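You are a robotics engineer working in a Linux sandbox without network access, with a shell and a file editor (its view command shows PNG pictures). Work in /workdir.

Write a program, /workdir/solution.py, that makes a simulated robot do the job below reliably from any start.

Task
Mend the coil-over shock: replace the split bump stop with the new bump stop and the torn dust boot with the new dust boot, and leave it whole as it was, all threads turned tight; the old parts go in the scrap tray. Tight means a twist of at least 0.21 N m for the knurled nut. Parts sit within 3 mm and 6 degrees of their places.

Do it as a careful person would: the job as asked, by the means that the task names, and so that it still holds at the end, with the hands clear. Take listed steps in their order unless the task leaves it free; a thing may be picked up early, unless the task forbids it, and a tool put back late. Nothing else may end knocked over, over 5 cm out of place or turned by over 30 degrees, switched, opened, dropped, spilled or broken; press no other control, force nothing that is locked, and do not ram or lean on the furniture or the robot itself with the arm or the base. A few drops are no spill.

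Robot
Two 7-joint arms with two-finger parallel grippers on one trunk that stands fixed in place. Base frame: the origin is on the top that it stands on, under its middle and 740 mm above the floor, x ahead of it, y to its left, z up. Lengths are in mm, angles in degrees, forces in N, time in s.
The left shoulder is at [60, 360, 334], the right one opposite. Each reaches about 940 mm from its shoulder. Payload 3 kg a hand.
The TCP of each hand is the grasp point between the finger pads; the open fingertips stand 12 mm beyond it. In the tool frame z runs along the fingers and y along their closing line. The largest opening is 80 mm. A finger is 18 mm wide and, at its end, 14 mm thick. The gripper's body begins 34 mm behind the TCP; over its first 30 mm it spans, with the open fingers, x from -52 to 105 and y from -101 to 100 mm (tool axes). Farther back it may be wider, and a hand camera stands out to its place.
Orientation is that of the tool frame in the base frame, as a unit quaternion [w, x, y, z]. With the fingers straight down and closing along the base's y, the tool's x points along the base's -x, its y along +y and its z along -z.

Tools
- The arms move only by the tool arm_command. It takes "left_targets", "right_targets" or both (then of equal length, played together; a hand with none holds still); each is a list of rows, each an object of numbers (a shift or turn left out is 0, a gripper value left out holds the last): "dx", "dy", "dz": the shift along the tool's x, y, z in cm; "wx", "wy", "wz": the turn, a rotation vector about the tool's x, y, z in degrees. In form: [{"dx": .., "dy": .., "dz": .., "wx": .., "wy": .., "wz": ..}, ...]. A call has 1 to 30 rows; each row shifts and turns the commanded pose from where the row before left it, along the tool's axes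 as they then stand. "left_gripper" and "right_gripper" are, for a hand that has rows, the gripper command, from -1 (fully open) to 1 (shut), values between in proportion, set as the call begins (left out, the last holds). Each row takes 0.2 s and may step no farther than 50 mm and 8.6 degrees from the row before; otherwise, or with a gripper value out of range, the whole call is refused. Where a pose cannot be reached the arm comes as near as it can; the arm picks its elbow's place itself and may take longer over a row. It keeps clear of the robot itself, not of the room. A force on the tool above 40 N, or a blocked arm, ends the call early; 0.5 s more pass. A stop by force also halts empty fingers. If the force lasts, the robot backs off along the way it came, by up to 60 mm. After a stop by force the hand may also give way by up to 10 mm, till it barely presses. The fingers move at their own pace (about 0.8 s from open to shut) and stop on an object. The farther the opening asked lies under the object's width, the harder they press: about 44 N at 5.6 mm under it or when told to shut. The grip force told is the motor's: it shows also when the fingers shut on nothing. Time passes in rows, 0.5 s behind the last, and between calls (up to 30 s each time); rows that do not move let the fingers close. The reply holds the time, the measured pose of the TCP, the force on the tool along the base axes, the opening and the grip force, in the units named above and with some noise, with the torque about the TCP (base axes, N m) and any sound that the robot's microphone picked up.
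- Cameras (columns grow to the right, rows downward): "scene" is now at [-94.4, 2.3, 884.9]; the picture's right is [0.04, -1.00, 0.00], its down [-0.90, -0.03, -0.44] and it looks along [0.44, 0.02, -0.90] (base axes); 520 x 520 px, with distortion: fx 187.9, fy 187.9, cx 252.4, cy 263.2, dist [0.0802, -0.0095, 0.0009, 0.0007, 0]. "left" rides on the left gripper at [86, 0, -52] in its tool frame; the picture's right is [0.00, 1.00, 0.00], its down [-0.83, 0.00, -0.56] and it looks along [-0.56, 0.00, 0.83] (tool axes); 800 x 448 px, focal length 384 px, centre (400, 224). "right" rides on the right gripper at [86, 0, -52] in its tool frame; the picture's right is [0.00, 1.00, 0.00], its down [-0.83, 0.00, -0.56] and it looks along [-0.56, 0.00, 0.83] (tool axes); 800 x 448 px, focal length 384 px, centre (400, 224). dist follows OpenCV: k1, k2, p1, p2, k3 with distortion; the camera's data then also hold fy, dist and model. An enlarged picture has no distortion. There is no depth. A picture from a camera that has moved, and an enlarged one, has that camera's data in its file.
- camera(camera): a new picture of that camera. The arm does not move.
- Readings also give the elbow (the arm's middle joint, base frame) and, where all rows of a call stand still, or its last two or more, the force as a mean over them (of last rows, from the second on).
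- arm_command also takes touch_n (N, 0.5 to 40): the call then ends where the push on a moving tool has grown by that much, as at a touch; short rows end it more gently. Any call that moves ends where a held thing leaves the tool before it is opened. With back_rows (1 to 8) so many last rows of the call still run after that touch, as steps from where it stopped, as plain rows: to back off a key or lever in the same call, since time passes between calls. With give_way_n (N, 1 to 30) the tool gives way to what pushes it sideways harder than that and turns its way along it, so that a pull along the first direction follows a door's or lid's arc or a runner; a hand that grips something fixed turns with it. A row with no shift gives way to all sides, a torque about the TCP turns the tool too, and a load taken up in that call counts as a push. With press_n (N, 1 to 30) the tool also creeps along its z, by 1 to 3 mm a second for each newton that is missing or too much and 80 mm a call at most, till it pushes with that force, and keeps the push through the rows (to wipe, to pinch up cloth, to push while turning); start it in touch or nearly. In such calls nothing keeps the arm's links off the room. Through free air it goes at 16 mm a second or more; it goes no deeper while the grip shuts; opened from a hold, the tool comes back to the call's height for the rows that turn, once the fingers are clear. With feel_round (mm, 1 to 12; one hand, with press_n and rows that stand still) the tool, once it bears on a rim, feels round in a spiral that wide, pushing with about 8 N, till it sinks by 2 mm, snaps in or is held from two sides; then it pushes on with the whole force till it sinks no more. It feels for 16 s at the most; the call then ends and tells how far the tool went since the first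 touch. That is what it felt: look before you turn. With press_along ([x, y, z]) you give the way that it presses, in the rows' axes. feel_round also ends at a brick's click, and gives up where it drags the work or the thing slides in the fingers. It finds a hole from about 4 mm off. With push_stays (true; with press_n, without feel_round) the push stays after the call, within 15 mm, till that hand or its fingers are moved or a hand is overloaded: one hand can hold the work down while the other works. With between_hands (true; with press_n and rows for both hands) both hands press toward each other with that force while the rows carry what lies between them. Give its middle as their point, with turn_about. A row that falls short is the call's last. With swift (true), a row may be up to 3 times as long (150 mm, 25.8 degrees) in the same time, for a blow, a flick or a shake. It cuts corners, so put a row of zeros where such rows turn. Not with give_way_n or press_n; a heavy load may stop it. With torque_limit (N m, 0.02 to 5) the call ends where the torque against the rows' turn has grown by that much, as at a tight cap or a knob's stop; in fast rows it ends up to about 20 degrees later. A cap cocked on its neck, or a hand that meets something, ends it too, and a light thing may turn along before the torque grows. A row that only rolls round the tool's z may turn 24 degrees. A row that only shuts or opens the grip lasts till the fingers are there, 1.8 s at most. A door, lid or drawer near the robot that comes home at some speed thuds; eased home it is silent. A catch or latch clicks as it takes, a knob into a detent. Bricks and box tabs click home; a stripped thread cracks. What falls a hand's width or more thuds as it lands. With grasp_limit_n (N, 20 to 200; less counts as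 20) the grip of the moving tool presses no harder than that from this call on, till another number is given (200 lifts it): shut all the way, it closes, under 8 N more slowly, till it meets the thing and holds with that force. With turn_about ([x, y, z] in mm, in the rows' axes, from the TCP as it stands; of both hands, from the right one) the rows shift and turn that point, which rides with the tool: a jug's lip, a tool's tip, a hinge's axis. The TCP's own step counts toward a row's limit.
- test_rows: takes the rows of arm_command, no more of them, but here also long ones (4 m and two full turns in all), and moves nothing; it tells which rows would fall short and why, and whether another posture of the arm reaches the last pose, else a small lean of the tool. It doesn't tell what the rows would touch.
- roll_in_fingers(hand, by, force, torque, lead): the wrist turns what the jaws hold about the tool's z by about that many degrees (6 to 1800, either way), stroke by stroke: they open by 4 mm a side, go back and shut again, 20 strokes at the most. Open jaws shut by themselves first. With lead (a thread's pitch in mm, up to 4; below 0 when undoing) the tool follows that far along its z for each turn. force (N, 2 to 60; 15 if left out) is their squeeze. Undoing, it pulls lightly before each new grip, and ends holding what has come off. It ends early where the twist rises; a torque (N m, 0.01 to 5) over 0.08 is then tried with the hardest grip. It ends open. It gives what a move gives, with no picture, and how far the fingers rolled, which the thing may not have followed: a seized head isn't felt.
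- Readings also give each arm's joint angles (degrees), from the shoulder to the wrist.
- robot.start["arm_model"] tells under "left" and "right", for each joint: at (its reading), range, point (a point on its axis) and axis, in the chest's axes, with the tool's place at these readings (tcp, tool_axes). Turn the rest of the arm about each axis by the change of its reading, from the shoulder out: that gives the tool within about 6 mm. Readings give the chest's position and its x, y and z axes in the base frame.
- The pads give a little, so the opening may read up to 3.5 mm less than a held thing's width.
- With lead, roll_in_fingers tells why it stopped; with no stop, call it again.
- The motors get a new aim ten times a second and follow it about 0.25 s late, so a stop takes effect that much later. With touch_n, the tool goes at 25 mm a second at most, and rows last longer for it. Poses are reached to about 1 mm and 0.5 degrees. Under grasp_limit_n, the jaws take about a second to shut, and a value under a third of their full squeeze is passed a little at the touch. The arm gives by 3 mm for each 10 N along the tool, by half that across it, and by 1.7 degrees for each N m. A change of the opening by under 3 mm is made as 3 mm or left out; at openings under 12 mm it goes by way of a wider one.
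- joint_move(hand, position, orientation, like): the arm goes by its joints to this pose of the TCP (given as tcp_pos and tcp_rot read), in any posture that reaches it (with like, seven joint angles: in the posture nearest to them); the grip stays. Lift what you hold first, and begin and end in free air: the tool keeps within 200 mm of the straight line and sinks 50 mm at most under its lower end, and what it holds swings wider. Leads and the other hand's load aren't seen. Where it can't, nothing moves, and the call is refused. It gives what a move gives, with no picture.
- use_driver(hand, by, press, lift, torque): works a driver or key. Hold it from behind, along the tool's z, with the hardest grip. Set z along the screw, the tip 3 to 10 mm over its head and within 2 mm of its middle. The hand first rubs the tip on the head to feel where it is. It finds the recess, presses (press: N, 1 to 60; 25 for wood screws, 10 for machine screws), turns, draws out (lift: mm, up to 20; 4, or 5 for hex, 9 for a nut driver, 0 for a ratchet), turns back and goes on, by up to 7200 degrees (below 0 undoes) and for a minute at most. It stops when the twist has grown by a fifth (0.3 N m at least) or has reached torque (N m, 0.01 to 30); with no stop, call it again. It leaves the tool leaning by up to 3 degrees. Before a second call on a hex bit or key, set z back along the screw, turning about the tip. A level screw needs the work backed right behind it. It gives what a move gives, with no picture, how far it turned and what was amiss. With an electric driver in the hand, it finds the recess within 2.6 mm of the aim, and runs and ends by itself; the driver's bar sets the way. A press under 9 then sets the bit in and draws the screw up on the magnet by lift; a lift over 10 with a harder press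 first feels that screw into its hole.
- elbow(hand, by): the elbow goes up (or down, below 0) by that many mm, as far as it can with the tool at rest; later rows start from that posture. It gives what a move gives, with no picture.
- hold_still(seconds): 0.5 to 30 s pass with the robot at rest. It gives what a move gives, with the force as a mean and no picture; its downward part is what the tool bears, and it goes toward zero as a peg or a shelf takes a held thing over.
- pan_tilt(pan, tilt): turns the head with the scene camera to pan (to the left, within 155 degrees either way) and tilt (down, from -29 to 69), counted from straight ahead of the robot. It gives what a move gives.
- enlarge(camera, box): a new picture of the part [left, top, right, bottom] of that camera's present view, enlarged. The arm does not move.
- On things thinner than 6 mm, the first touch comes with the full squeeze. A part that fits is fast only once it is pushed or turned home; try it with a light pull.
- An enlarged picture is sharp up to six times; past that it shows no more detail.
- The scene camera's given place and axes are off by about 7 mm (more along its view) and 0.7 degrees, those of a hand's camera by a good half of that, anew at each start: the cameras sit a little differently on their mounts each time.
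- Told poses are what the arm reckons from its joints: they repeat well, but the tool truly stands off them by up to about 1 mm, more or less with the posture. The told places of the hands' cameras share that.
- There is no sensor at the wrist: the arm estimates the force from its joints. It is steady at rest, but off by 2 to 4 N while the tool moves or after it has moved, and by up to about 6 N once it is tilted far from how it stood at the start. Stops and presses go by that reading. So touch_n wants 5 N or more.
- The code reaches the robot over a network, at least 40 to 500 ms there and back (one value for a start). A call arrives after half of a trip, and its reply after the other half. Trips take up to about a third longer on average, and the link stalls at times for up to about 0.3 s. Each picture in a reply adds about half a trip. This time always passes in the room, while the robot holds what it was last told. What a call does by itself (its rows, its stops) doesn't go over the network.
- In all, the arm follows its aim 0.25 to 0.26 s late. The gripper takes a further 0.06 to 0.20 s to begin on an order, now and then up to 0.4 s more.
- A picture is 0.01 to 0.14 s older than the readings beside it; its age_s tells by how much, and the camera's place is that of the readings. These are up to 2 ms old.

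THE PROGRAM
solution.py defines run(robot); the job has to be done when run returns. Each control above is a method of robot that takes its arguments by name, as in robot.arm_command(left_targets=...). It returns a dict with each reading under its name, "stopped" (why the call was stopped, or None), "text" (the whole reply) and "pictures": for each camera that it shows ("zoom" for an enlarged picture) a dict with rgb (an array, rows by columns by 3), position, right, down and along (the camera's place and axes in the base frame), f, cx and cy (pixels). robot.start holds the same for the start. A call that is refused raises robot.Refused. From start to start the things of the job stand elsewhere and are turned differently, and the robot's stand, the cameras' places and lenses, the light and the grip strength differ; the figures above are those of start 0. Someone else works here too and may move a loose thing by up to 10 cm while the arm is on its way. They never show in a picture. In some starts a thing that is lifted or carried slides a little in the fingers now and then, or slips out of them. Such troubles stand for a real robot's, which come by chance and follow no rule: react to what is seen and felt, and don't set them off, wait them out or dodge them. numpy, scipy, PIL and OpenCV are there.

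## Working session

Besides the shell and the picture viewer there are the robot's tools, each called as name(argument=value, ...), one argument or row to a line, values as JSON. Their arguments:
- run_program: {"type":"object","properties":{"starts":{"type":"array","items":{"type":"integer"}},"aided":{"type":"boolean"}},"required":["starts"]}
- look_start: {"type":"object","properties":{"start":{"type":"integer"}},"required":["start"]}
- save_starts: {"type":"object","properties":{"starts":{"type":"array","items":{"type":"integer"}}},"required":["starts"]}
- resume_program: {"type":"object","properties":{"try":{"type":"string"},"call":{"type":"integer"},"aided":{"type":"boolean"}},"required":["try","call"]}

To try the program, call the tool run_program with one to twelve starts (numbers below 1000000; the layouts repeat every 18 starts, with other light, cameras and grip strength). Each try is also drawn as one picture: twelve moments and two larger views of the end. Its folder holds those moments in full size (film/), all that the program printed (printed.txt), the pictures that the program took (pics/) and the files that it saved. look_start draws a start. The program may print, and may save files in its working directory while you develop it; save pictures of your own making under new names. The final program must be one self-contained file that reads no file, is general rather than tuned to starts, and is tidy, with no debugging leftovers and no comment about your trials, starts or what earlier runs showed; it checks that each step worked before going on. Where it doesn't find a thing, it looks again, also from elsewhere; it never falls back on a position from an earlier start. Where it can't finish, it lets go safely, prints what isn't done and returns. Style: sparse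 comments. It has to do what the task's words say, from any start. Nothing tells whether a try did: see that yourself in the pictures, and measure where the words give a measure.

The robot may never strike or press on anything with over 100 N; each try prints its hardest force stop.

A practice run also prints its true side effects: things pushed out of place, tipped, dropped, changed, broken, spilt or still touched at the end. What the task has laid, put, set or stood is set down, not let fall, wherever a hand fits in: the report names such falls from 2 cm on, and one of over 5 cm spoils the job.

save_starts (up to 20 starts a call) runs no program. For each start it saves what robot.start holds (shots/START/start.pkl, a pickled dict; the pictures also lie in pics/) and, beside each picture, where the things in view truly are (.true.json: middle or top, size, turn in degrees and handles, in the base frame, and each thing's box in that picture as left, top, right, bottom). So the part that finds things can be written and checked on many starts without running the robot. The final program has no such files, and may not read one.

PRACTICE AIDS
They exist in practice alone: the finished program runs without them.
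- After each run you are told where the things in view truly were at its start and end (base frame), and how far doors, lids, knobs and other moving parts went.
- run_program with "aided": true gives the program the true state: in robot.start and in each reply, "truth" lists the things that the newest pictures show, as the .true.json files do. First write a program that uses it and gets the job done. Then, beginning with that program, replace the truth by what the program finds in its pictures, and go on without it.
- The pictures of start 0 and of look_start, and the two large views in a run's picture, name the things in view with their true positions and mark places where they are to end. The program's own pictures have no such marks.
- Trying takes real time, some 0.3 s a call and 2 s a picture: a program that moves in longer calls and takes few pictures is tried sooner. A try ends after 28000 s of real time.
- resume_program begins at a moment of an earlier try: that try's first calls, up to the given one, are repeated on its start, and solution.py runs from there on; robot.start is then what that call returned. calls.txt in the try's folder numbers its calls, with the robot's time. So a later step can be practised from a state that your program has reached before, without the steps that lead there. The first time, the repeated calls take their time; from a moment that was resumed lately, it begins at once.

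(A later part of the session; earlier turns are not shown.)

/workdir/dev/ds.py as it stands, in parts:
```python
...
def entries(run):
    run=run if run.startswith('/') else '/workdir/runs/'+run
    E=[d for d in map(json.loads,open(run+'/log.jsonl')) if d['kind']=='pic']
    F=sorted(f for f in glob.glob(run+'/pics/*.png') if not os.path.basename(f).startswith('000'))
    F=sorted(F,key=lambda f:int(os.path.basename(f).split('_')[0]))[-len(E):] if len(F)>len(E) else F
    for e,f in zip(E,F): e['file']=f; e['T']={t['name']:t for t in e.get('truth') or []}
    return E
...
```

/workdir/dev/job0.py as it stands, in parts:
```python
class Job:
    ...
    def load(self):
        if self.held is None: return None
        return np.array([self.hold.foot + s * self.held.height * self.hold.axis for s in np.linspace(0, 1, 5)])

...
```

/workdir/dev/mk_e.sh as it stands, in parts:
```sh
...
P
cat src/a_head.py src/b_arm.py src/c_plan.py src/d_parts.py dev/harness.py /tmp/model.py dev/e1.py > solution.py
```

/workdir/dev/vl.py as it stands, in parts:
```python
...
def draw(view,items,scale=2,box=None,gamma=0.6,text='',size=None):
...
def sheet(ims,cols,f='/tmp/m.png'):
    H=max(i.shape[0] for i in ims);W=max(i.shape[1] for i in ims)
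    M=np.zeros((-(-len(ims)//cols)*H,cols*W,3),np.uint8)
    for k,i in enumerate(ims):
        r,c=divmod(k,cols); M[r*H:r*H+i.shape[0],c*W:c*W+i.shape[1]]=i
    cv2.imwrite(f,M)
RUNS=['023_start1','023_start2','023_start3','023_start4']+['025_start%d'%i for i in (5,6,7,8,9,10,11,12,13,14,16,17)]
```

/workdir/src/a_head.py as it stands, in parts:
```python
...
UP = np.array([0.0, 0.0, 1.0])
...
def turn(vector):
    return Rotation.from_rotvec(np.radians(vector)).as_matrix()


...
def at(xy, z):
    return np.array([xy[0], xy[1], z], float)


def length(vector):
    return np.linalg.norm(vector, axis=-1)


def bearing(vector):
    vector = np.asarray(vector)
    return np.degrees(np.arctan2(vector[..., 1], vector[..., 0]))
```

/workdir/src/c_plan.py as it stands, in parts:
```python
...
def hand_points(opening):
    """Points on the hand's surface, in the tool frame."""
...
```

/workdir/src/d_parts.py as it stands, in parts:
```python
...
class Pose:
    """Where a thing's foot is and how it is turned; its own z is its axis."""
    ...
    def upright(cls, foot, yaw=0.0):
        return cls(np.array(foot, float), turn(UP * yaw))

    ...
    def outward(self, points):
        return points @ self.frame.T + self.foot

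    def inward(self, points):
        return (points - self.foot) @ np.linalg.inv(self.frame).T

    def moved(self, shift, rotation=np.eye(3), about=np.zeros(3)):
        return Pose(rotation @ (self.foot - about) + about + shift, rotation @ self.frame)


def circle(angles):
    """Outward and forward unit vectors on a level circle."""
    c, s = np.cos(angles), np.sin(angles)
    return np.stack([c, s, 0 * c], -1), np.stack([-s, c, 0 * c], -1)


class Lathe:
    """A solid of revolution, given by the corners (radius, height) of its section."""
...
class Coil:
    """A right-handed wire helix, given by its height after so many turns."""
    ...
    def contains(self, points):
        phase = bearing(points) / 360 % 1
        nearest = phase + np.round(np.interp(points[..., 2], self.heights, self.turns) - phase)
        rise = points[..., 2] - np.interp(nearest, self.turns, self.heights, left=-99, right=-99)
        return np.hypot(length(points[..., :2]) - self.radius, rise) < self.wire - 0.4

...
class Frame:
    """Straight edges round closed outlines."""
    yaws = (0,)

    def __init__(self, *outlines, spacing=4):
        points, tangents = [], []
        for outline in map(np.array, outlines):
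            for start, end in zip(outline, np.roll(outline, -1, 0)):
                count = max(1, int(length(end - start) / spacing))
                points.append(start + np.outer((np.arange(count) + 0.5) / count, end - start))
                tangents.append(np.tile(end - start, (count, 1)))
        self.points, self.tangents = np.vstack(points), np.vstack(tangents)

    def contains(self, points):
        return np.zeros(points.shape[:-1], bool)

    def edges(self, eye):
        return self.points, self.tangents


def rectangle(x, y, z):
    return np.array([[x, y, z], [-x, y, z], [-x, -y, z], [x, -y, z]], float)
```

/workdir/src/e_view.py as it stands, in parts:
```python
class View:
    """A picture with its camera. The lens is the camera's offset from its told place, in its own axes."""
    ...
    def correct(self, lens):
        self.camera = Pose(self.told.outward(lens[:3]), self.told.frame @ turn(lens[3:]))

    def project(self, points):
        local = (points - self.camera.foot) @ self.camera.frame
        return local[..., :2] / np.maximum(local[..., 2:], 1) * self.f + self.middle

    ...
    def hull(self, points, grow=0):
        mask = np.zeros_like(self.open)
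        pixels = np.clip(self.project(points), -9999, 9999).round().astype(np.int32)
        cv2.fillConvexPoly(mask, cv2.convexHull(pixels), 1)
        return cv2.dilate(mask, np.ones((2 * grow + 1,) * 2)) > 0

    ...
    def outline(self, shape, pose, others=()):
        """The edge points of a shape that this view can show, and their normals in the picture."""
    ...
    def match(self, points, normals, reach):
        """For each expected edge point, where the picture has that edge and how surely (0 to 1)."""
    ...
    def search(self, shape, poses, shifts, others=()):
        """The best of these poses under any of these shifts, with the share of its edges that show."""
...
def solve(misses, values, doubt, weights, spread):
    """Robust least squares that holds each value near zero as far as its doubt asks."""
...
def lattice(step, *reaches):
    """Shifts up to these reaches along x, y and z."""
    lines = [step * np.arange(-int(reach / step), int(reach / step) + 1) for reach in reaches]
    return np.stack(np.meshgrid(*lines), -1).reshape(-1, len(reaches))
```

View /tmp/m.png

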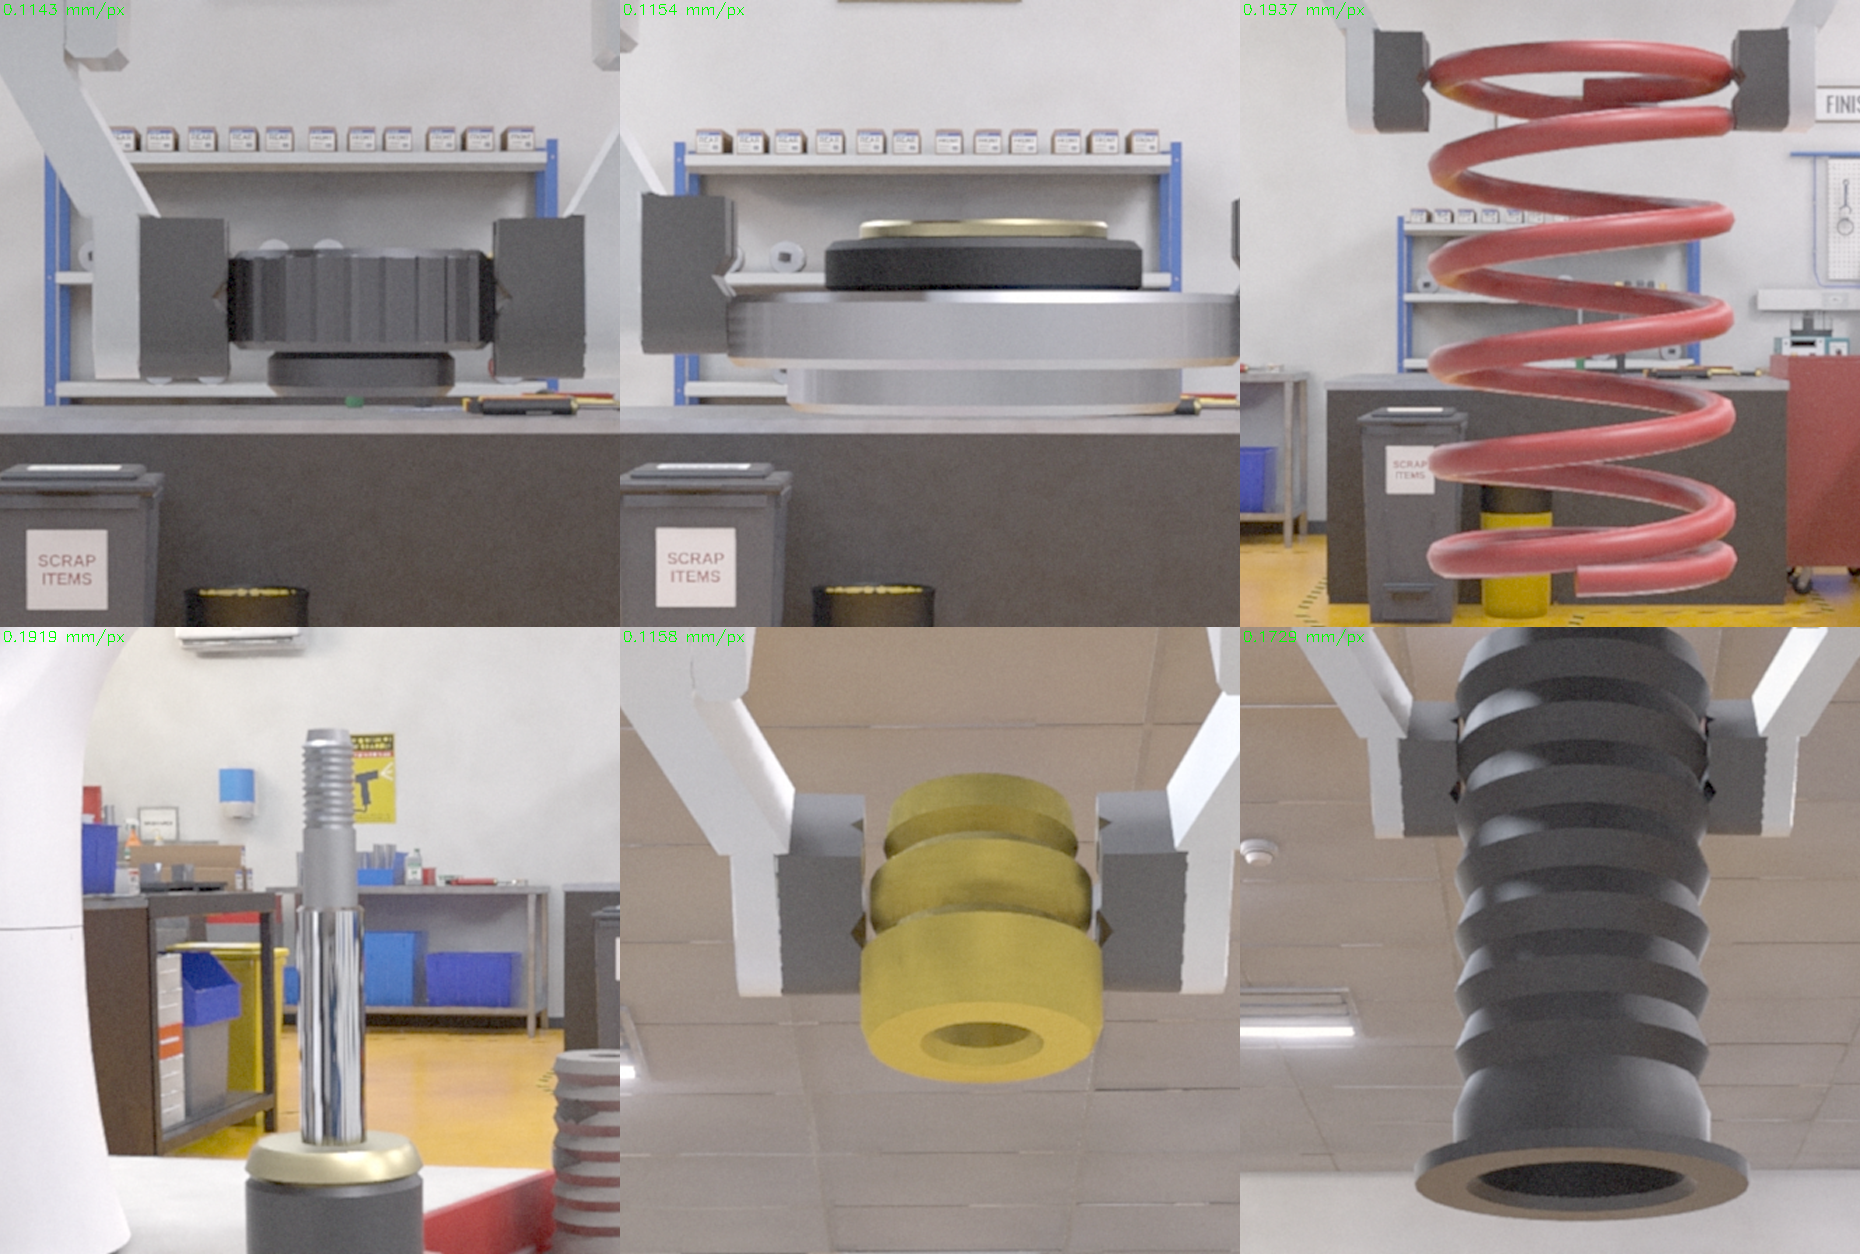

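```bash
cd /workdir; python3 - <<'E'
s=open('src/d_parts.py').read()
s=s.replace('''        phase = bearing(points) / 360 % 1
        nearest = phase + np.round(np.interp(points[..., 2], self.heights, self.turns) - phase)
        rise = points[..., 2] - np.interp(nearest, self.turns, self.heights, left=-99, right=-99)
        return''','''        turns = bearing(points)[..., None] / 360 % 1 + np.arange(self.turns[-1])
        rise = np.abs(points[..., 2:] - np.interp(turns, self.turns, self.heights, right=-99)).min(-1)
        return''')
s=s.replace('''    """Straight edges round closed outlines."""
    yaws = (0,)

    def __init__(self, *outlines, spacing=4):
''','''    """Straight edges round closed outlines, with a solid box under them."""

    def __init__(self, *outlines, spacing=4, box=(0, 0, 0)):
        self.box = np.array(box) - 0.5
''')
s=s.replace('''        return np.zeros(points.shape[:-1], bool)
''','''        return (np.abs(points) < self.box).all(-1)
''')
s+='''

class Group:
    """Shapes on one axis, each at its height."""

    def __init__(self, *members, filling):
        self.members, self.filling = members, filling

    def contains(self, points):
        return np.any([shape.contains(points - z * UP) for shape, z in self.members + ((self.filling, 0),)], 0)

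    def edges(self, eye):
        found = [(shape.edges(eye - z * UP), z) for shape, z in self.members]
        return np.vstack([points + z * UP for (points, _), z in found]), np.vstack([tangents for (_, tangents), _ in found])
'''
open('src/d_parts.py','w').write(s)
E
cat > src/d_z_models.py <<'E'
NUT_SHAPE = Lathe((5.2, 0), (10.5, 0.4), (10.5, 5), (14.7, 5.5), (14.7, 15.6), (5.8, 16))
CAP_SHAPE = Lathe((5.5, 0), (22.5, 0.5), (22.5, 5), (29, 6), (29, 12), (28, 13), (18, 13), (18, 18.5), (14, 19), (14, 20.8), (5.5, 21))
SPRING_SHAPE = Coil(26, 3, (0, 0.8, 5.7, 6.5), (3, 3, 95, 95))
STOP_SHAPE = Lathe((6.5, 0), (14.5, 0), (16, 1.5), (16, 9), (13, 10.5), (15, 12.5), (14.6, 17), (11.6, 18.5), (13.3, 20.5), (12, 26), (6.5, 26))
BOOT_SHAPE = Lathe((19, 0), (29, 0), (29, 3), (22, 3), *[(22 - 2.5 * (i % 2), 15 + 5.75 * i) for i in range(13)], (20, 87), (8, 87), (8, 84), (19, 84))
BOLTS = [corner + 4.2 * circle(np.radians(np.arange(0, 360, 30)))[0] for corner in rectangle(33, 48, 13)]
PLATE = Frame(rectangle(45, 60, 0), rectangle(45, 60, 8), *BOLTS, box=(45, 60, 8))
WHOLE = Group((PLATE, 0), (CAP_SHAPE, 158), (NUT_SHAPE, 180), filling=Lathe((0, 8), (22, 8), (22, 50), (33, 50), (33, 66), (30, 66), (30, 160), (0, 160)))
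E
cat > dev/t_cal.py <<'E'
exec(open('/workdir/dev/vl.py').read())
import time,pickle
def fingers(view,tcp,tool,width):
    pts=hand_points(width)[:24]
    for half in pts[:12],pts[12:]: view.open[view.hull(tcp+half@tool.T,4)]=0
def mk(e,lens=np.zeros(6)):
    v=View(load(e['file']),lens)
    if e['side']!='scene': fingers(v,np.array(e['tcp']),np.array(e['tool']),e['width'])
    return v
def calib(E,guess,verbose=False):
    views=[mk(e) for e in E]; values=np.zeros(10); doubt=np.r_[4,4,6,.6,.6,.6,20,20,1,3]
    base=Pose.upright(at(guess,0)); pose_of=lambda v:base.moved(v[6:9],turn(UP*v[9]),base.foot)
    found=[]
    def joint(values,spread):
        def misses(v):
            out=[]
            for view,local,targets,normals,_ in found:
                view.correct(v[:6]); out.append(((view.project(pose_of(v).outward(local))-targets)*normals).sum(1))
            return np.concatenate(out)
        w=np.concatenate([f[4] for f in found])
        for s in spread: values=solve(misses,values,doubt,w,s)
        return values,misses(values),w
    def matched(view,pose,reach):
        p,n=view.outline(WHOLE,pose); t,s=view.match(p,n,reach); return view,pose.inward(p),t,n,s
    for i,view in enumerate(views):
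        view.correct(values[:6]); pose=pose_of(values)
        s,pose=view.search(WHOLE,[pose],lattice(1.5,27,27,6) if i==0 else lattice(0.8,7,7,7))
        s2,pose=view.fit(WHOLE,pose,(4,4,4,.6,.6,2))
        found.append(matched(view,pose,2))
        values,m,w=joint(values,(20,4,1))
        if verbose: print(i,round(s,2),round(s2,2),pose.foot,values)
    for reach in 3,2:
        for v in views: v.correct(values[:6])
        found=[matched(v,pose_of(values),reach) for v in views]
        values,m,w=joint(values,(0.7,))
    for v in views: v.correct(values[:6])
    return values,pose_of(values),views,np.mean(w*np.exp(-(m/1.2)**2))
if __name__=='__main__':
    rng=np.random.default_rng(0); out={}
    for r in sys.argv[1:] or RUNS:
        A=entries(r); ax=np.array(A[0]['T']['knurled nut']['centre'][:2])
        E=[e for e in A if e['tag']=='calib' and e['side']=='left']
        t=time.time(); values,pose,views,sc=calib(E,ax+rng.uniform(-18,18,2),len(sys.argv)>1)
        print(r,values[:6],'err',pose.foot-at(ax,0),'yaw %.2f score %.2f'%(values[9],sc),'t %.1f'%(time.time()-t)); out[r]=(values[:6],pose.foot)
    if len(sys.argv)>1: sheet([draw(v,[(WHOLE,pose)],size=620) for v in views],3)
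    else: pickle.dump(out,open('/workdir/dev/cal.pkl','wb'))
E
python3 dev/t_cal.py 025_start8
```

```text
0 0.76 0.69 [330.91  -0.13   5.54] [-0.31  0.53  5.49 -0.03  0.27 -0.03 -3.24  9.77  0.16  0.3 ]
1 0.72 0.64 [330.98   0.68   0.6 ] [ 0.41  1.1   5.98 -0.07  0.26  0.25 -2.84 10.2   0.22 -0.03]
2 0.75 0.67 [331.36  -0.76  -0.02] [-0.41 -0.05  4.65 -0.12  0.17  0.35 -4.3   8.97  0.73 -0.17]
3 0.73 0.69 [330.44   1.2    0.6 ] [-0.57 -0.13  4.47 -0.11  0.22  0.36 -4.42  9.06  0.78 -0.18]
4 0.83 0.78 [330.21   1.51   1.32] [-0.71 -0.31  4.55 -0.13  0.27  0.29 -4.41  9.09  0.5  -0.07]
025_start8 [-0.73 -0.35  4.57 -0.13  0.28  0.28] err [0.53 0.8  0.41] yaw -0.05 score 0.67 t 1.3
```

View /tmp/m.png

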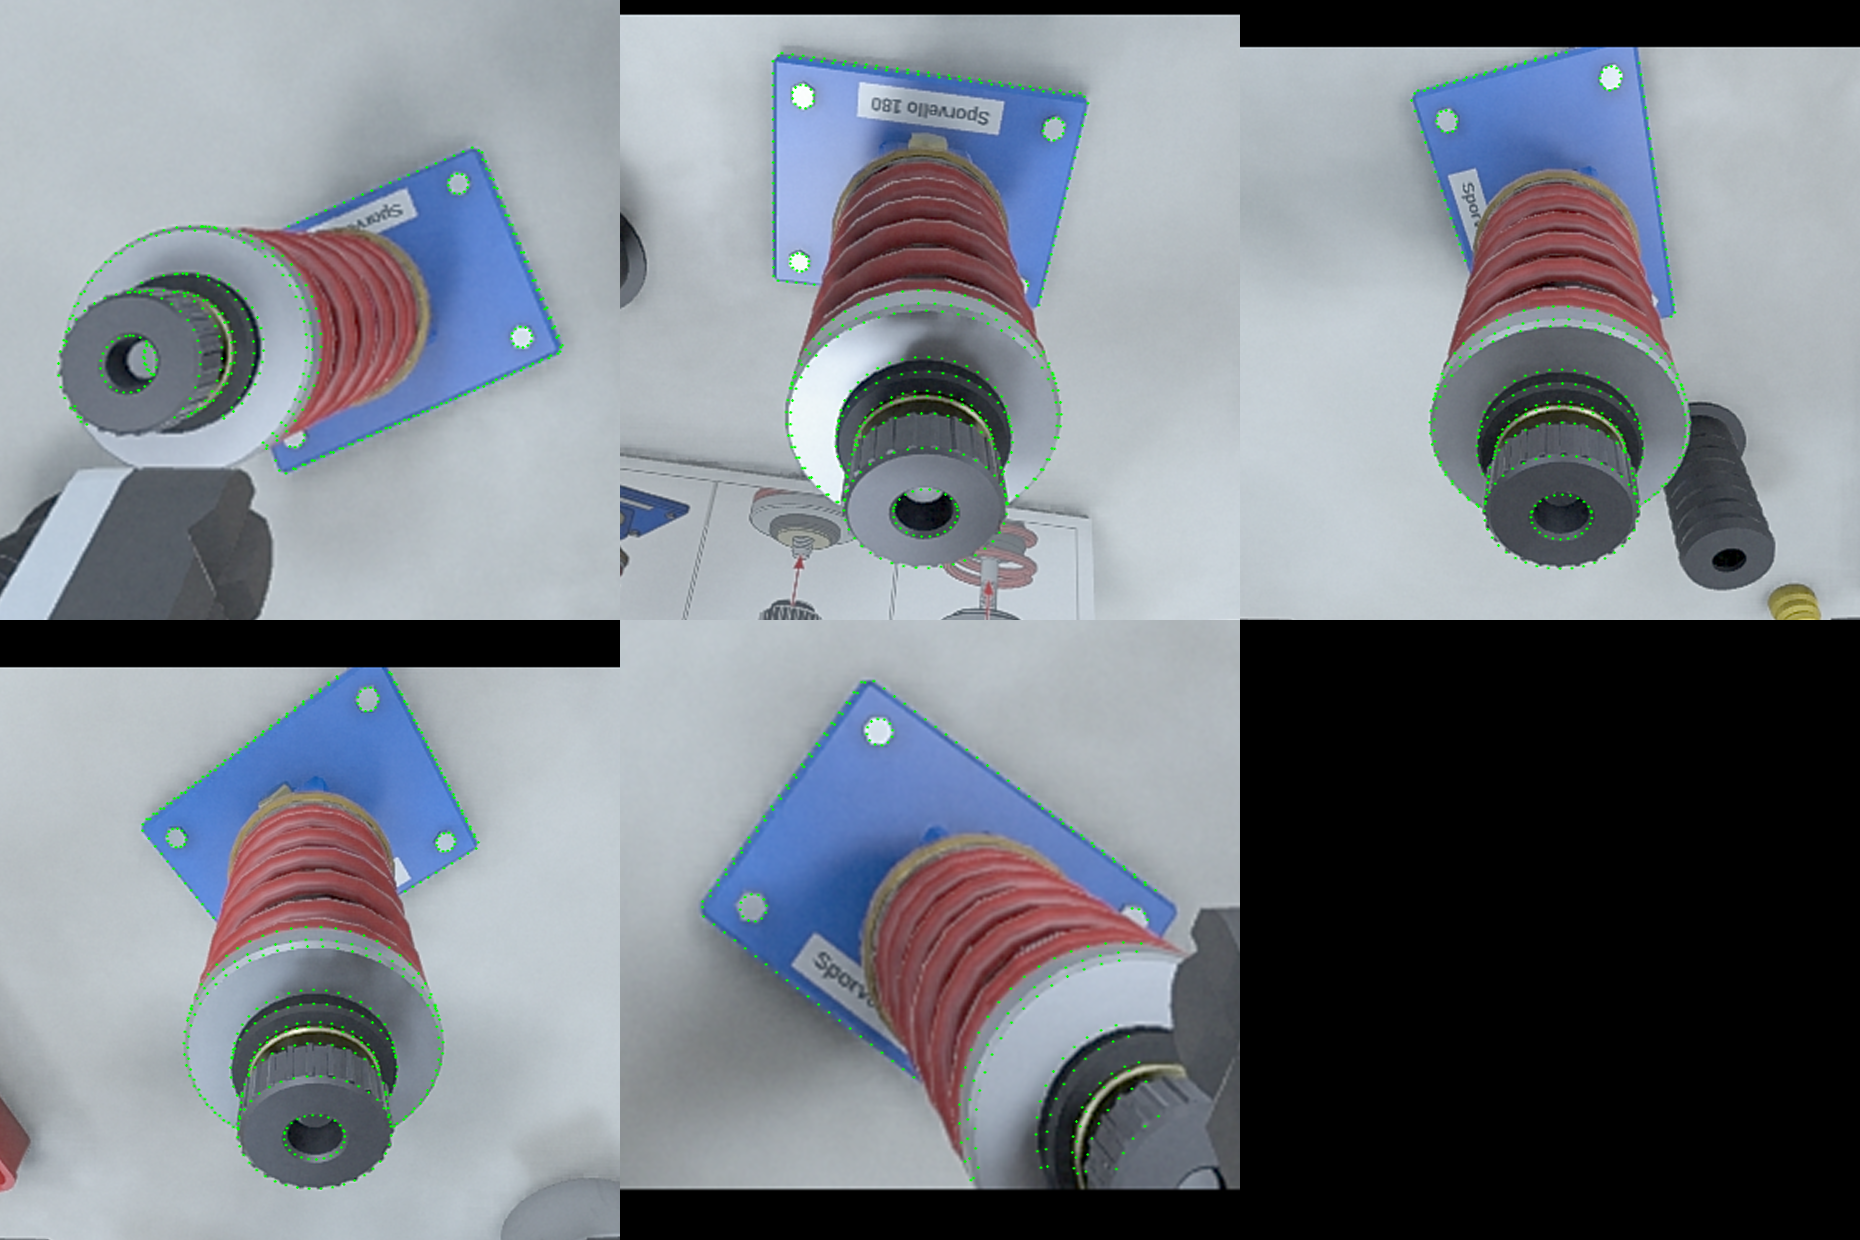

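```bash
cd /workdir; python3 dev/t_cal.py
```

```text
023_start1 [ 4.44  2.3   8.69  0.19 -0.22  0.36] err [0.25 0.63 0.73] yaw 0.03 score 0.69 t 1.3
023_start2 [-2.64 -1.58 -4.64 -0.4   0.26 -0.33] err [ 0.05 -1.3   0.76] yaw 0.00 score 0.67 t 1.2
023_start3 [-0.88  2.73 10.85  0.14 -0.16 -0.01] err [ 0.49 -0.67  0.04] yaw -0.07 score 0.67 t 1.3
023_start4 [ 1.72 -5.16 -3.97  0.35  0.06  0.12] err [-0.24  0.33  0.83] yaw 0.10 score 0.66 t 1.2
025_start5 [ 0.44  3.3  -4.74  0.03 -0.56  0.07] err [-0.17  0.41 -0.13] yaw 0.02 score 0.66 t 1.3
025_start6 [ 2.18  0.21  0.18 -0.46 -0.14  0.05] err [-0.97 -0.16  0.81] yaw -0.02 score 0.69 t 1.2
025_start7 [ 0.98 -0.6   1.5  -0.27  0.04  0.35] err [-0.35 -1.19  0.58] yaw -0.15 score 0.65 t 1.3
025_start8 [-0.73 -0.35  4.57 -0.13  0.28  0.28] err [0.53 0.8  0.41] yaw -0.05 score 0.67 t 1.3
025_start9 [ 2.17  1.07 -7.07 -0.2   0.09 -0.39] err [-1.32  0.09  0.69] yaw -0.16 score 0.66 t 1.3
025_start10 [-0.42 -0.08  9.   -0.22  0.1   0.01] err [1.66 1.44 0.56] yaw 0.16 score 0.67 t 1.2
025_start11 [-0.46 -2.88 -7.72 -0.37  0.16 -0.02] err [-0.52  0.58  0.39] yaw 0.16 score 0.66 t 1.3
025_start12 [-1.99 -2.88 -6.92 -0.32  0.4  -0.08] err [-0.74  1.48  0.55] yaw -0.02 score 0.64 t 1.1
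025_start13 [ 1.68 -2.15  0.2  -0.1   0.05  0.28] err [1.27 0.16 0.35] yaw 0.05 score 0.66 t 1.2
025_start14 [ 3.02  3.95 -5.65 -0.15 -0.26 -0.59] err [-0.95 -0.68  0.63] yaw 0.05 score 0.64 t 1.3
025_start16 [-1.7   2.19 -0.04 -0.32 -0.    0.2 ] err [ 0.03 -0.72  0.1 ] yaw 0.00 score 0.67 t 1.3
025_start17 [ 1.9  -4.33  6.13 -0.11  0.38 -0.5 ] err [ 0.19 -0.29  0.54] yaw 0.15 score 0.68 t 1.3
```

```bash
cd /workdir; cat > dev/t_prof.py <<'E'
exec(open('/workdir/dev/t_cal.py').read().split("if __name__")[0])
CAL=pickle.load(open('/workdir/dev/cal.pkl','rb'))
SH={'knurled nut':(NUT_SHAPE,16),'spring top cap':(CAP_SHAPE,21),'coil spring':(SPRING_SHAPE,98),'new bump stop':(STOP_SHAPE,26),'split bump stop':(STOP_SHAPE,26),'new dust boot':(BOOT_SHAPE,87),'torn dust boot':(BOOT_SHAPE,87)}
def truth_pose(e,name): return Pose.upright(np.array(e['T'][name]['centre'])-UP*SH[name][1]/2)
E
cat > /tmp/t2.py <<'E'
exec(open('/workdir/dev/t_prof.py').read())
ims=[]
for e in entries('026_start8'):
    if e['tag'] in('under:split bump stop','under:new dust boot','side:torn dust boot','side:coil spring'):
        name=e['tag'].split(':')[-1]; v=View(load(e['file'])); sh=SH[name][0]; p=truth_pose(e,name)
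        s,p=v.search(sh,[p.moved(0,turn(UP*y),p.foot) for y in sh.yaws],lattice(0.4,8,0,8))
        s2,p=v.fit(sh,p,(4,4,4,2,2,20)); print(e['tag'],s,s2,p.foot,p.tilt)
        ims.append(draw(v,[(sh,p)],size=620)[::-1,::-1].copy())
for r,tag in(('025_start8','hover:new bump stop'),('025_start8','hover:new dust boot')):
    e=[e for e in entries(r) if e['tag']==tag][0]; name=tag.split(':')[1]; v=mk(e,CAL[r][0]); sh=SH[name][0]; p=truth_pose(e,name)
    s,p=v.search(sh,[p],lattice(0.4,4,4,0)); s2,p=v.fit(sh,p,(4,4,.3,.1,.1,20)); print(tag,s,s2,p.foot)
    ims.append(draw(v,[(sh,p)],size=620))
sheet(ims,3)
E
python3 /tmp/t2.py
```

```text
side:coil spring 0.8043631321033639 0.5813137877867792 [406.66  58.75 310.73] 0.465837273829863
side:torn dust boot 0.20275590853347436 0.20473929443214078 [408.25  59.1  313.32] 1.1093042599109113
under:split bump stop 0.3232031066294428 0.2423191450591236 [405.62  58.51 468.9 ] 0.42778650361795745
under:new dust boot 0.28972159099972056 0.26399359354623164 [405.93  59.76 436.94] 0.29769653062648277
hover:new bump stop 0.746167217712016 0.6045859254739198 [ 426.6  -295.11    0.08]
hover:new dust boot 0.666930146663876 0.5569792027111096 [ 376.23 -145.26    0.46]
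```

View /tmp/m.png

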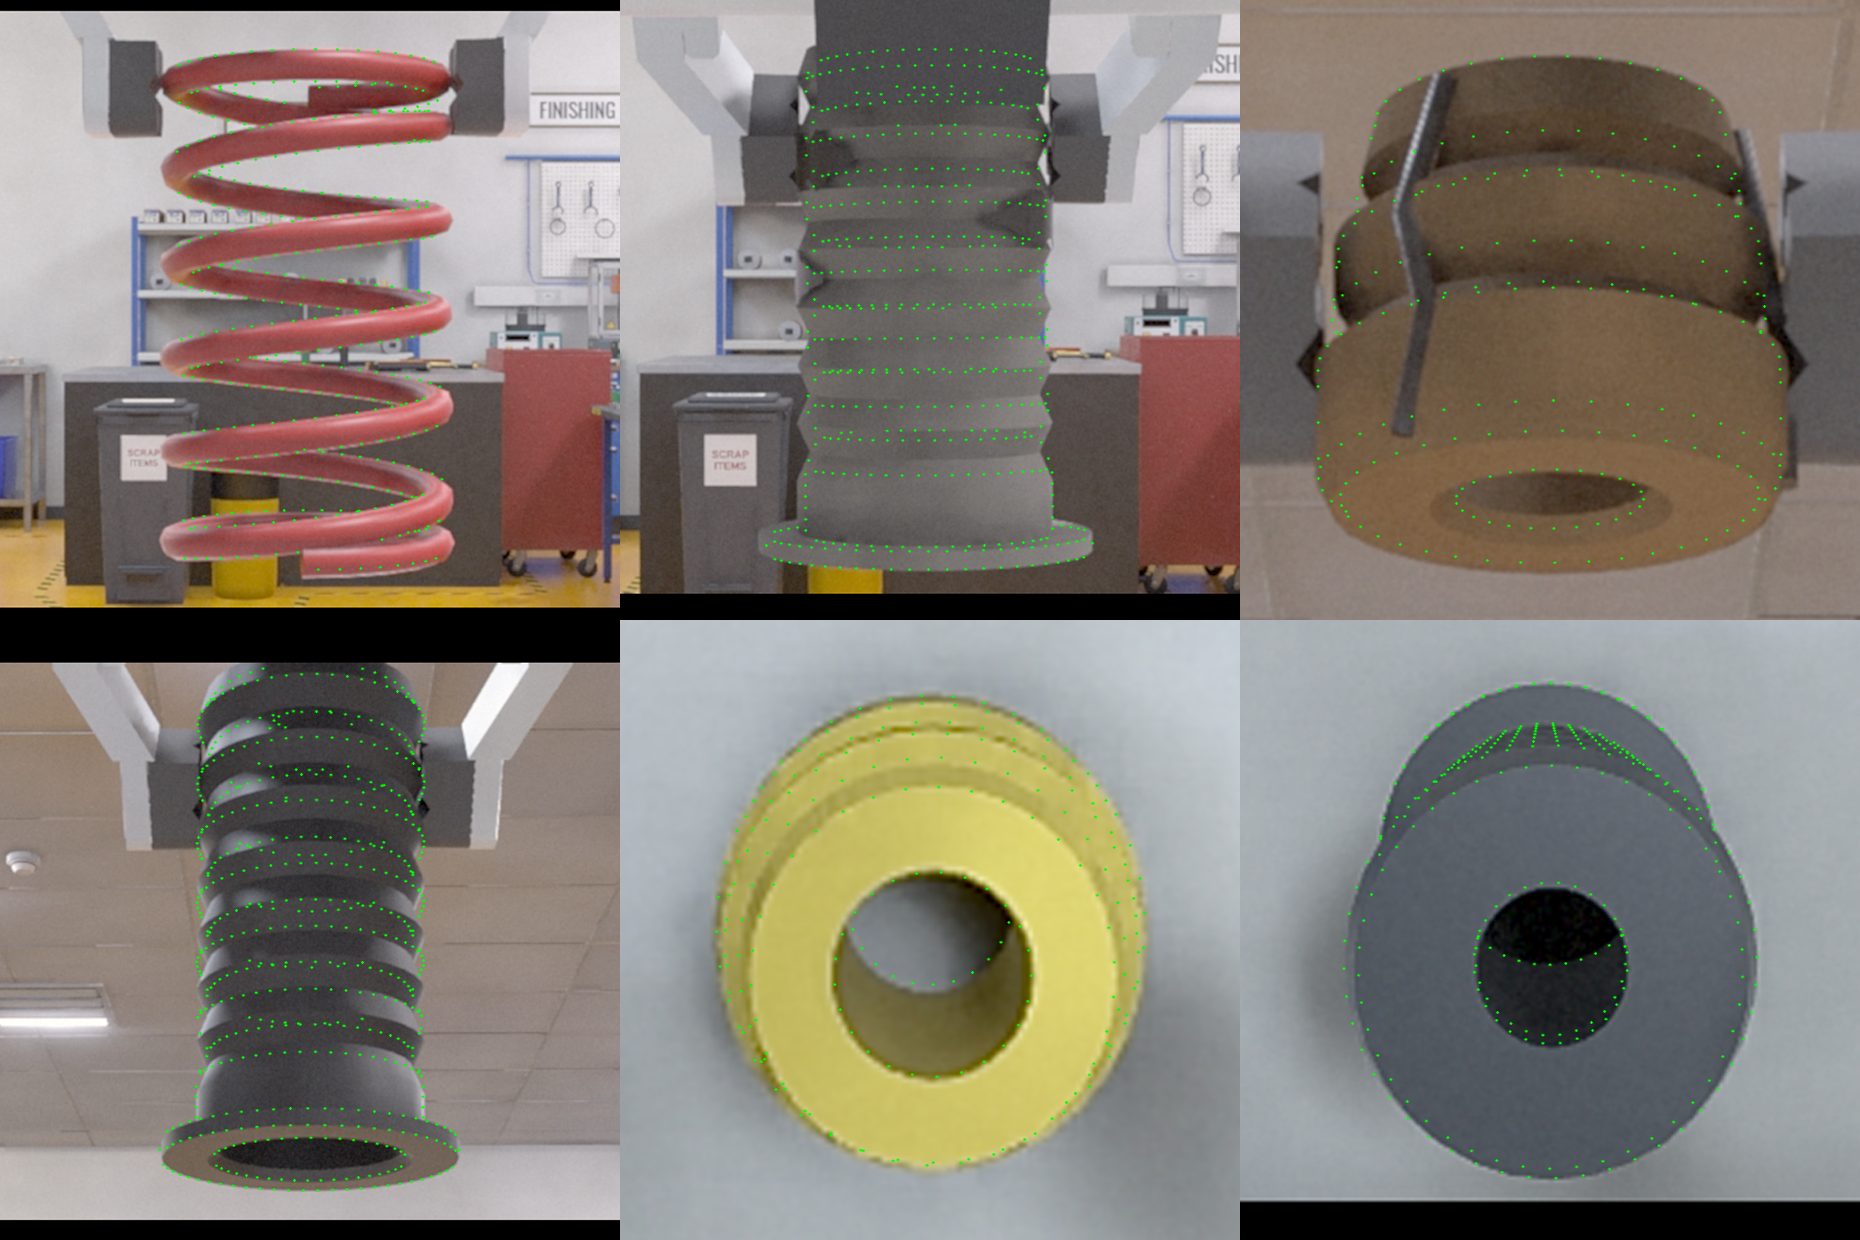

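```bash
cd /workdir; sed -i 's/^BOOT_SHAPE.*/BOOT_SHAPE = Lathe((0, 30), (19, 30), (19, 0), (29, 0), (29, 3), (22, 3), (22, 84), (20, 87), (7.5, 87), (7.5, 60), (0, 60))/' src/d_z_models.py
cat > dev/t_prof2.py <<'E'
exec(open('/workdir/dev/t_prof.py').read())
name,pat=sys.argv[1],sys.argv[2]
import re
sh=SH[name][0]; items=[]
for r in RUNS[::2] if len(sys.argv)<4 else RUNS:
    for e in entries(r):
        if e['side']=='left' and re.fullmatch('(%s):%s'%(pat,name),e['tag']) and name in e['T'] and e['T'][name]['tilt']<3:
            v=mk(e,CAL[r][0]); p=truth_pose(e,name); table=e['tag'].split(':')[0] in('hover','placed','high','gripped') and p.foot[2]<2
            if table: p.foot[2]=0.3
            s,p=v.search(sh,[p],lattice(0.4,3,3,0 if table else 2))
            items.append([v,p,table,e['tag']])
print(len(items)); C=sh.corners.copy(); C0=C.copy()
for it in range(5):
    sh=Lathe(*C); H=[np.eye(2)*np.array([20,20.]) for c in C]; G=[np.zeros(2) for c in C]; N=np.zeros(len(C)); S=np.zeros(len(C)); sc=[]
    for item in items:
        v,p,table,tag=item
        s,p2=v.fit(sh,p,(4,4,.1,.05,.05,1) if table else (4,4,4,.2,.2,1)); sc.append(s)
        if table: p2.foot[2]=0.3
        item[1]=p=Pose.upright(p2.foot)
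        P,n=v.outline(sh,p); t,sure=v.match(P,n,2.5); L=p.inward(P); rz=np.c_[length(L[:,:2]),L[:,2]]
        out=np.c_[L[:,:2]/rz[:,:1],0*rz[:,0]]; res=((t-v.project(P))*n).sum(1)
        J=np.c_[((v.project(P+.01*out)-v.project(P))*n).sum(1),((v.project(P+.01*UP)-v.project(P))*n).sum(1)]/.01
        for k,c in enumerate(C):
            m=length(rz-c)<1e-3; w=sure[m]**2/(1+(res[m]/1.2)**2)
            H[k]+=(J[m].T*w)@J[m]; G[k]+=(J[m].T*w)@res[m]; N[k]+=m.sum(); S[k]+=(sure[m]*np.exp(-(res[m]/1.2)**2)).sum()
    for k in range(len(C)): C[k]+=np.linalg.solve(H[k]+np.eye(2)*300,G[k])
    print('score',np.mean(sc))
for k in range(len(C)): print(C0[k],'->',C[k],'n',int(N[k]),'sure %.2f'%(S[k]/max(1,N[k])))
E
(python3 dev/t_prof2.py 'knurled nut' 'hover|placed|lifted|over table|over rod'; python3 dev/t_prof2.py 'spring top cap' 'hover|placed|lifted|over table|onshock') > /tmp/o1 2>&1 &
(python3 dev/t_prof2.py 'new bump stop' 'hover|high' all; python3 dev/t_prof2.py 'split bump stop' 'over tray|placed|lifted'; python3 dev/t_prof2.py 'new dust boot' 'hover|high' all;python3 dev/t_prof2.py 'torn dust boot' 'over tray|placed|lifted|onshock') > /tmp/o2 2>&1; wait; cat /tmp/o1 /tmp/o2 | awk '/^score/{s=s" "substr($2,1,4);next} {if(s){print "score"s;s=""} print}'
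```

```text
33
score 0.50 0.53 0.59 0.63 0.65
[5.2 0. ] -> [5.2 0. ] n 0 sure 0.00
[10.5  0.4] -> [10.43  0.56] n 218 sure 0.94
[10.5  5. ] -> [10.5  5. ] n 0 sure 0.00
[14.7  5.5] -> [14.76  5.44] n 500 sure 0.49
[14.7 15.6] -> [14.82 15.3 ] n 914 sure 0.60
[ 5.8 16. ] -> [ 6.28 16.1 ] n 825 sure 0.76
40
score 0.60 0.67 0.72 0.73 0.73
[5.5 0. ] -> [5.5 0. ] n 0 sure 0.00
[22.5  0.5] -> [22.5  0.5] n 0 sure 0.00
[22.5  5. ] -> [22.5  5. ] n 0 sure 0.00
[29.  6.] -> [29.02  5.95] n 969 sure 0.81
[29. 12.] -> [29.07 12.09] n 1648 sure 0.67
[28. 13.] -> [28.09 13.16] n 1973 sure 0.68
[18. 13.] -> [17.86 13.87] n 763 sure 0.95
[18.  18.5] -> [18.01 18.04] n 1609 sure 0.75
[14. 19.] -> [13.4  18.99] n 589 sure 0.53
[14.  20.8] -> [14.08 20.74] n 1412 sure 0.80
[ 5.5 21. ] -> [ 5.34 20.9 ] n 960 sure 0.68
24
score 0.60 0.64 0.66 0.66 0.67
[6.5 0. ] -> [7.02 0.08] n 265 sure 0.56
[14.5  0. ] -> [14.5  0. ] n 0 sure 0.00
[16.   1.5] -> [15.88  1.45] n 334 sure 0.84
[16.  9.] -> [16.04  8.82] n 552 sure 0.85
[13.  10.5] -> [13.  10.5] n 0 sure 0.00
[15.  12.5] -> [15.77 12.56] n 675 sure 0.59
[14.6 17. ] -> [14.93 17.03] n 887 sure 0.54
[11.6 18.5] -> [11.56 18.53] n 9 sure 0.32
[13.3 20.5] -> [12.75 20.61] n 659 sure 0.42
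[12. 26.] -> [12.08 26.03] n 816 sure 0.75
[ 6.5 26. ] -> [ 6.48 26.04] n 600 sure 0.94
12
score 0.54 0.59 0.64 0.66 0.67
[6.5 0. ] -> [7.09 0.17] n 107 sure 0.71
[14.5  0. ] -> [14.5  0. ] n 0 sure 0.00
[16.   1.5] -> [16.01  1.49] n 151 sure 0.81
[16.  9.] -> [16.15  8.95] n 229 sure 0.64
[13.  10.5] -> [13.  10.5] n 0 sure 0.00
[15.  12.5] -> [14.65 12.55] n 178 sure 0.47
[14.6 17. ] -> [14.83 17.16] n 282 sure 0.70
[11.6 18.5] -> [11.6 18.5] n 0 sure 0.00
[13.3 20.5] -> [12.89 20.57] n 212 sure 0.41
[12. 26.] -> [12.1  25.81] n 338 sure 0.72
[ 6.5 26. ] -> [ 6.61 25.7 ] n 288 sure 0.89
23
score 0.56 0.63 0.69 0.68 0.68
[ 0. 30.] -> [ 0. 30.] n 0 sure 0.00
[19. 30.] -> [19. 30.] n 0 sure 0.00
[19.  0.] -> [19.  0.] n 0 sure 0.00
[29.  0.] -> [28.76  0.07] n 64 sure 0.88
[29.  3.] -> [28.88  2.85] n 727 sure 0.94
[22.  3.] -> [21.82  3.  ] n 319 sure 0.62
[22. 84.] -> [21.86 83.21] n 1010 sure 0.60
[20. 87.] -> [20.72 86.99] n 1064 sure 0.57
[ 7.5 87. ] -> [ 7.78 87.29] n 621 sure 0.92
[ 7.5 60. ] -> [ 7.9  59.99] n 296 sure 0.21
[ 0. 60.] -> [ 0. 60.] n 0 sure 0.00
26
Traceback (most recent call last):
  File "/workdir/dev/t_prof2.py", line 20, in <module>
    P,n=v.outline(sh,p); t,sure=v.match(P,n,2.5); L=p.inward(P); rz=np.c_[length(L[:,:2]),L[:,2]]
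                                ~~~~~~~^^^^^^^^^
  File "/workdir/src/e_view.py", line 70, in match
    power = self.contrast(self.sharp, pixels + steps[:, None, None] * normals, normals)
  File "/workdir/src/e_view.py", line 46, in contrast
    xx, xy, yy = np.moveaxis(self.sample(tensor, pixels), -1, 0)
                             ~~~~~~~~~~~^^^^^^^^^^^^^^^^
  File "/workdir/src/e_view.py", line 41, in sample
    grid = pixels.reshape(-1, pixels.shape[-2], 2).astype(np.float32)
           ~~~~~~~~~~~~~~^^^^^^^^^^^^^^^^^^^^^^^^^
ValueError: cannot reshape array of size 0 into shape (0,2)
```

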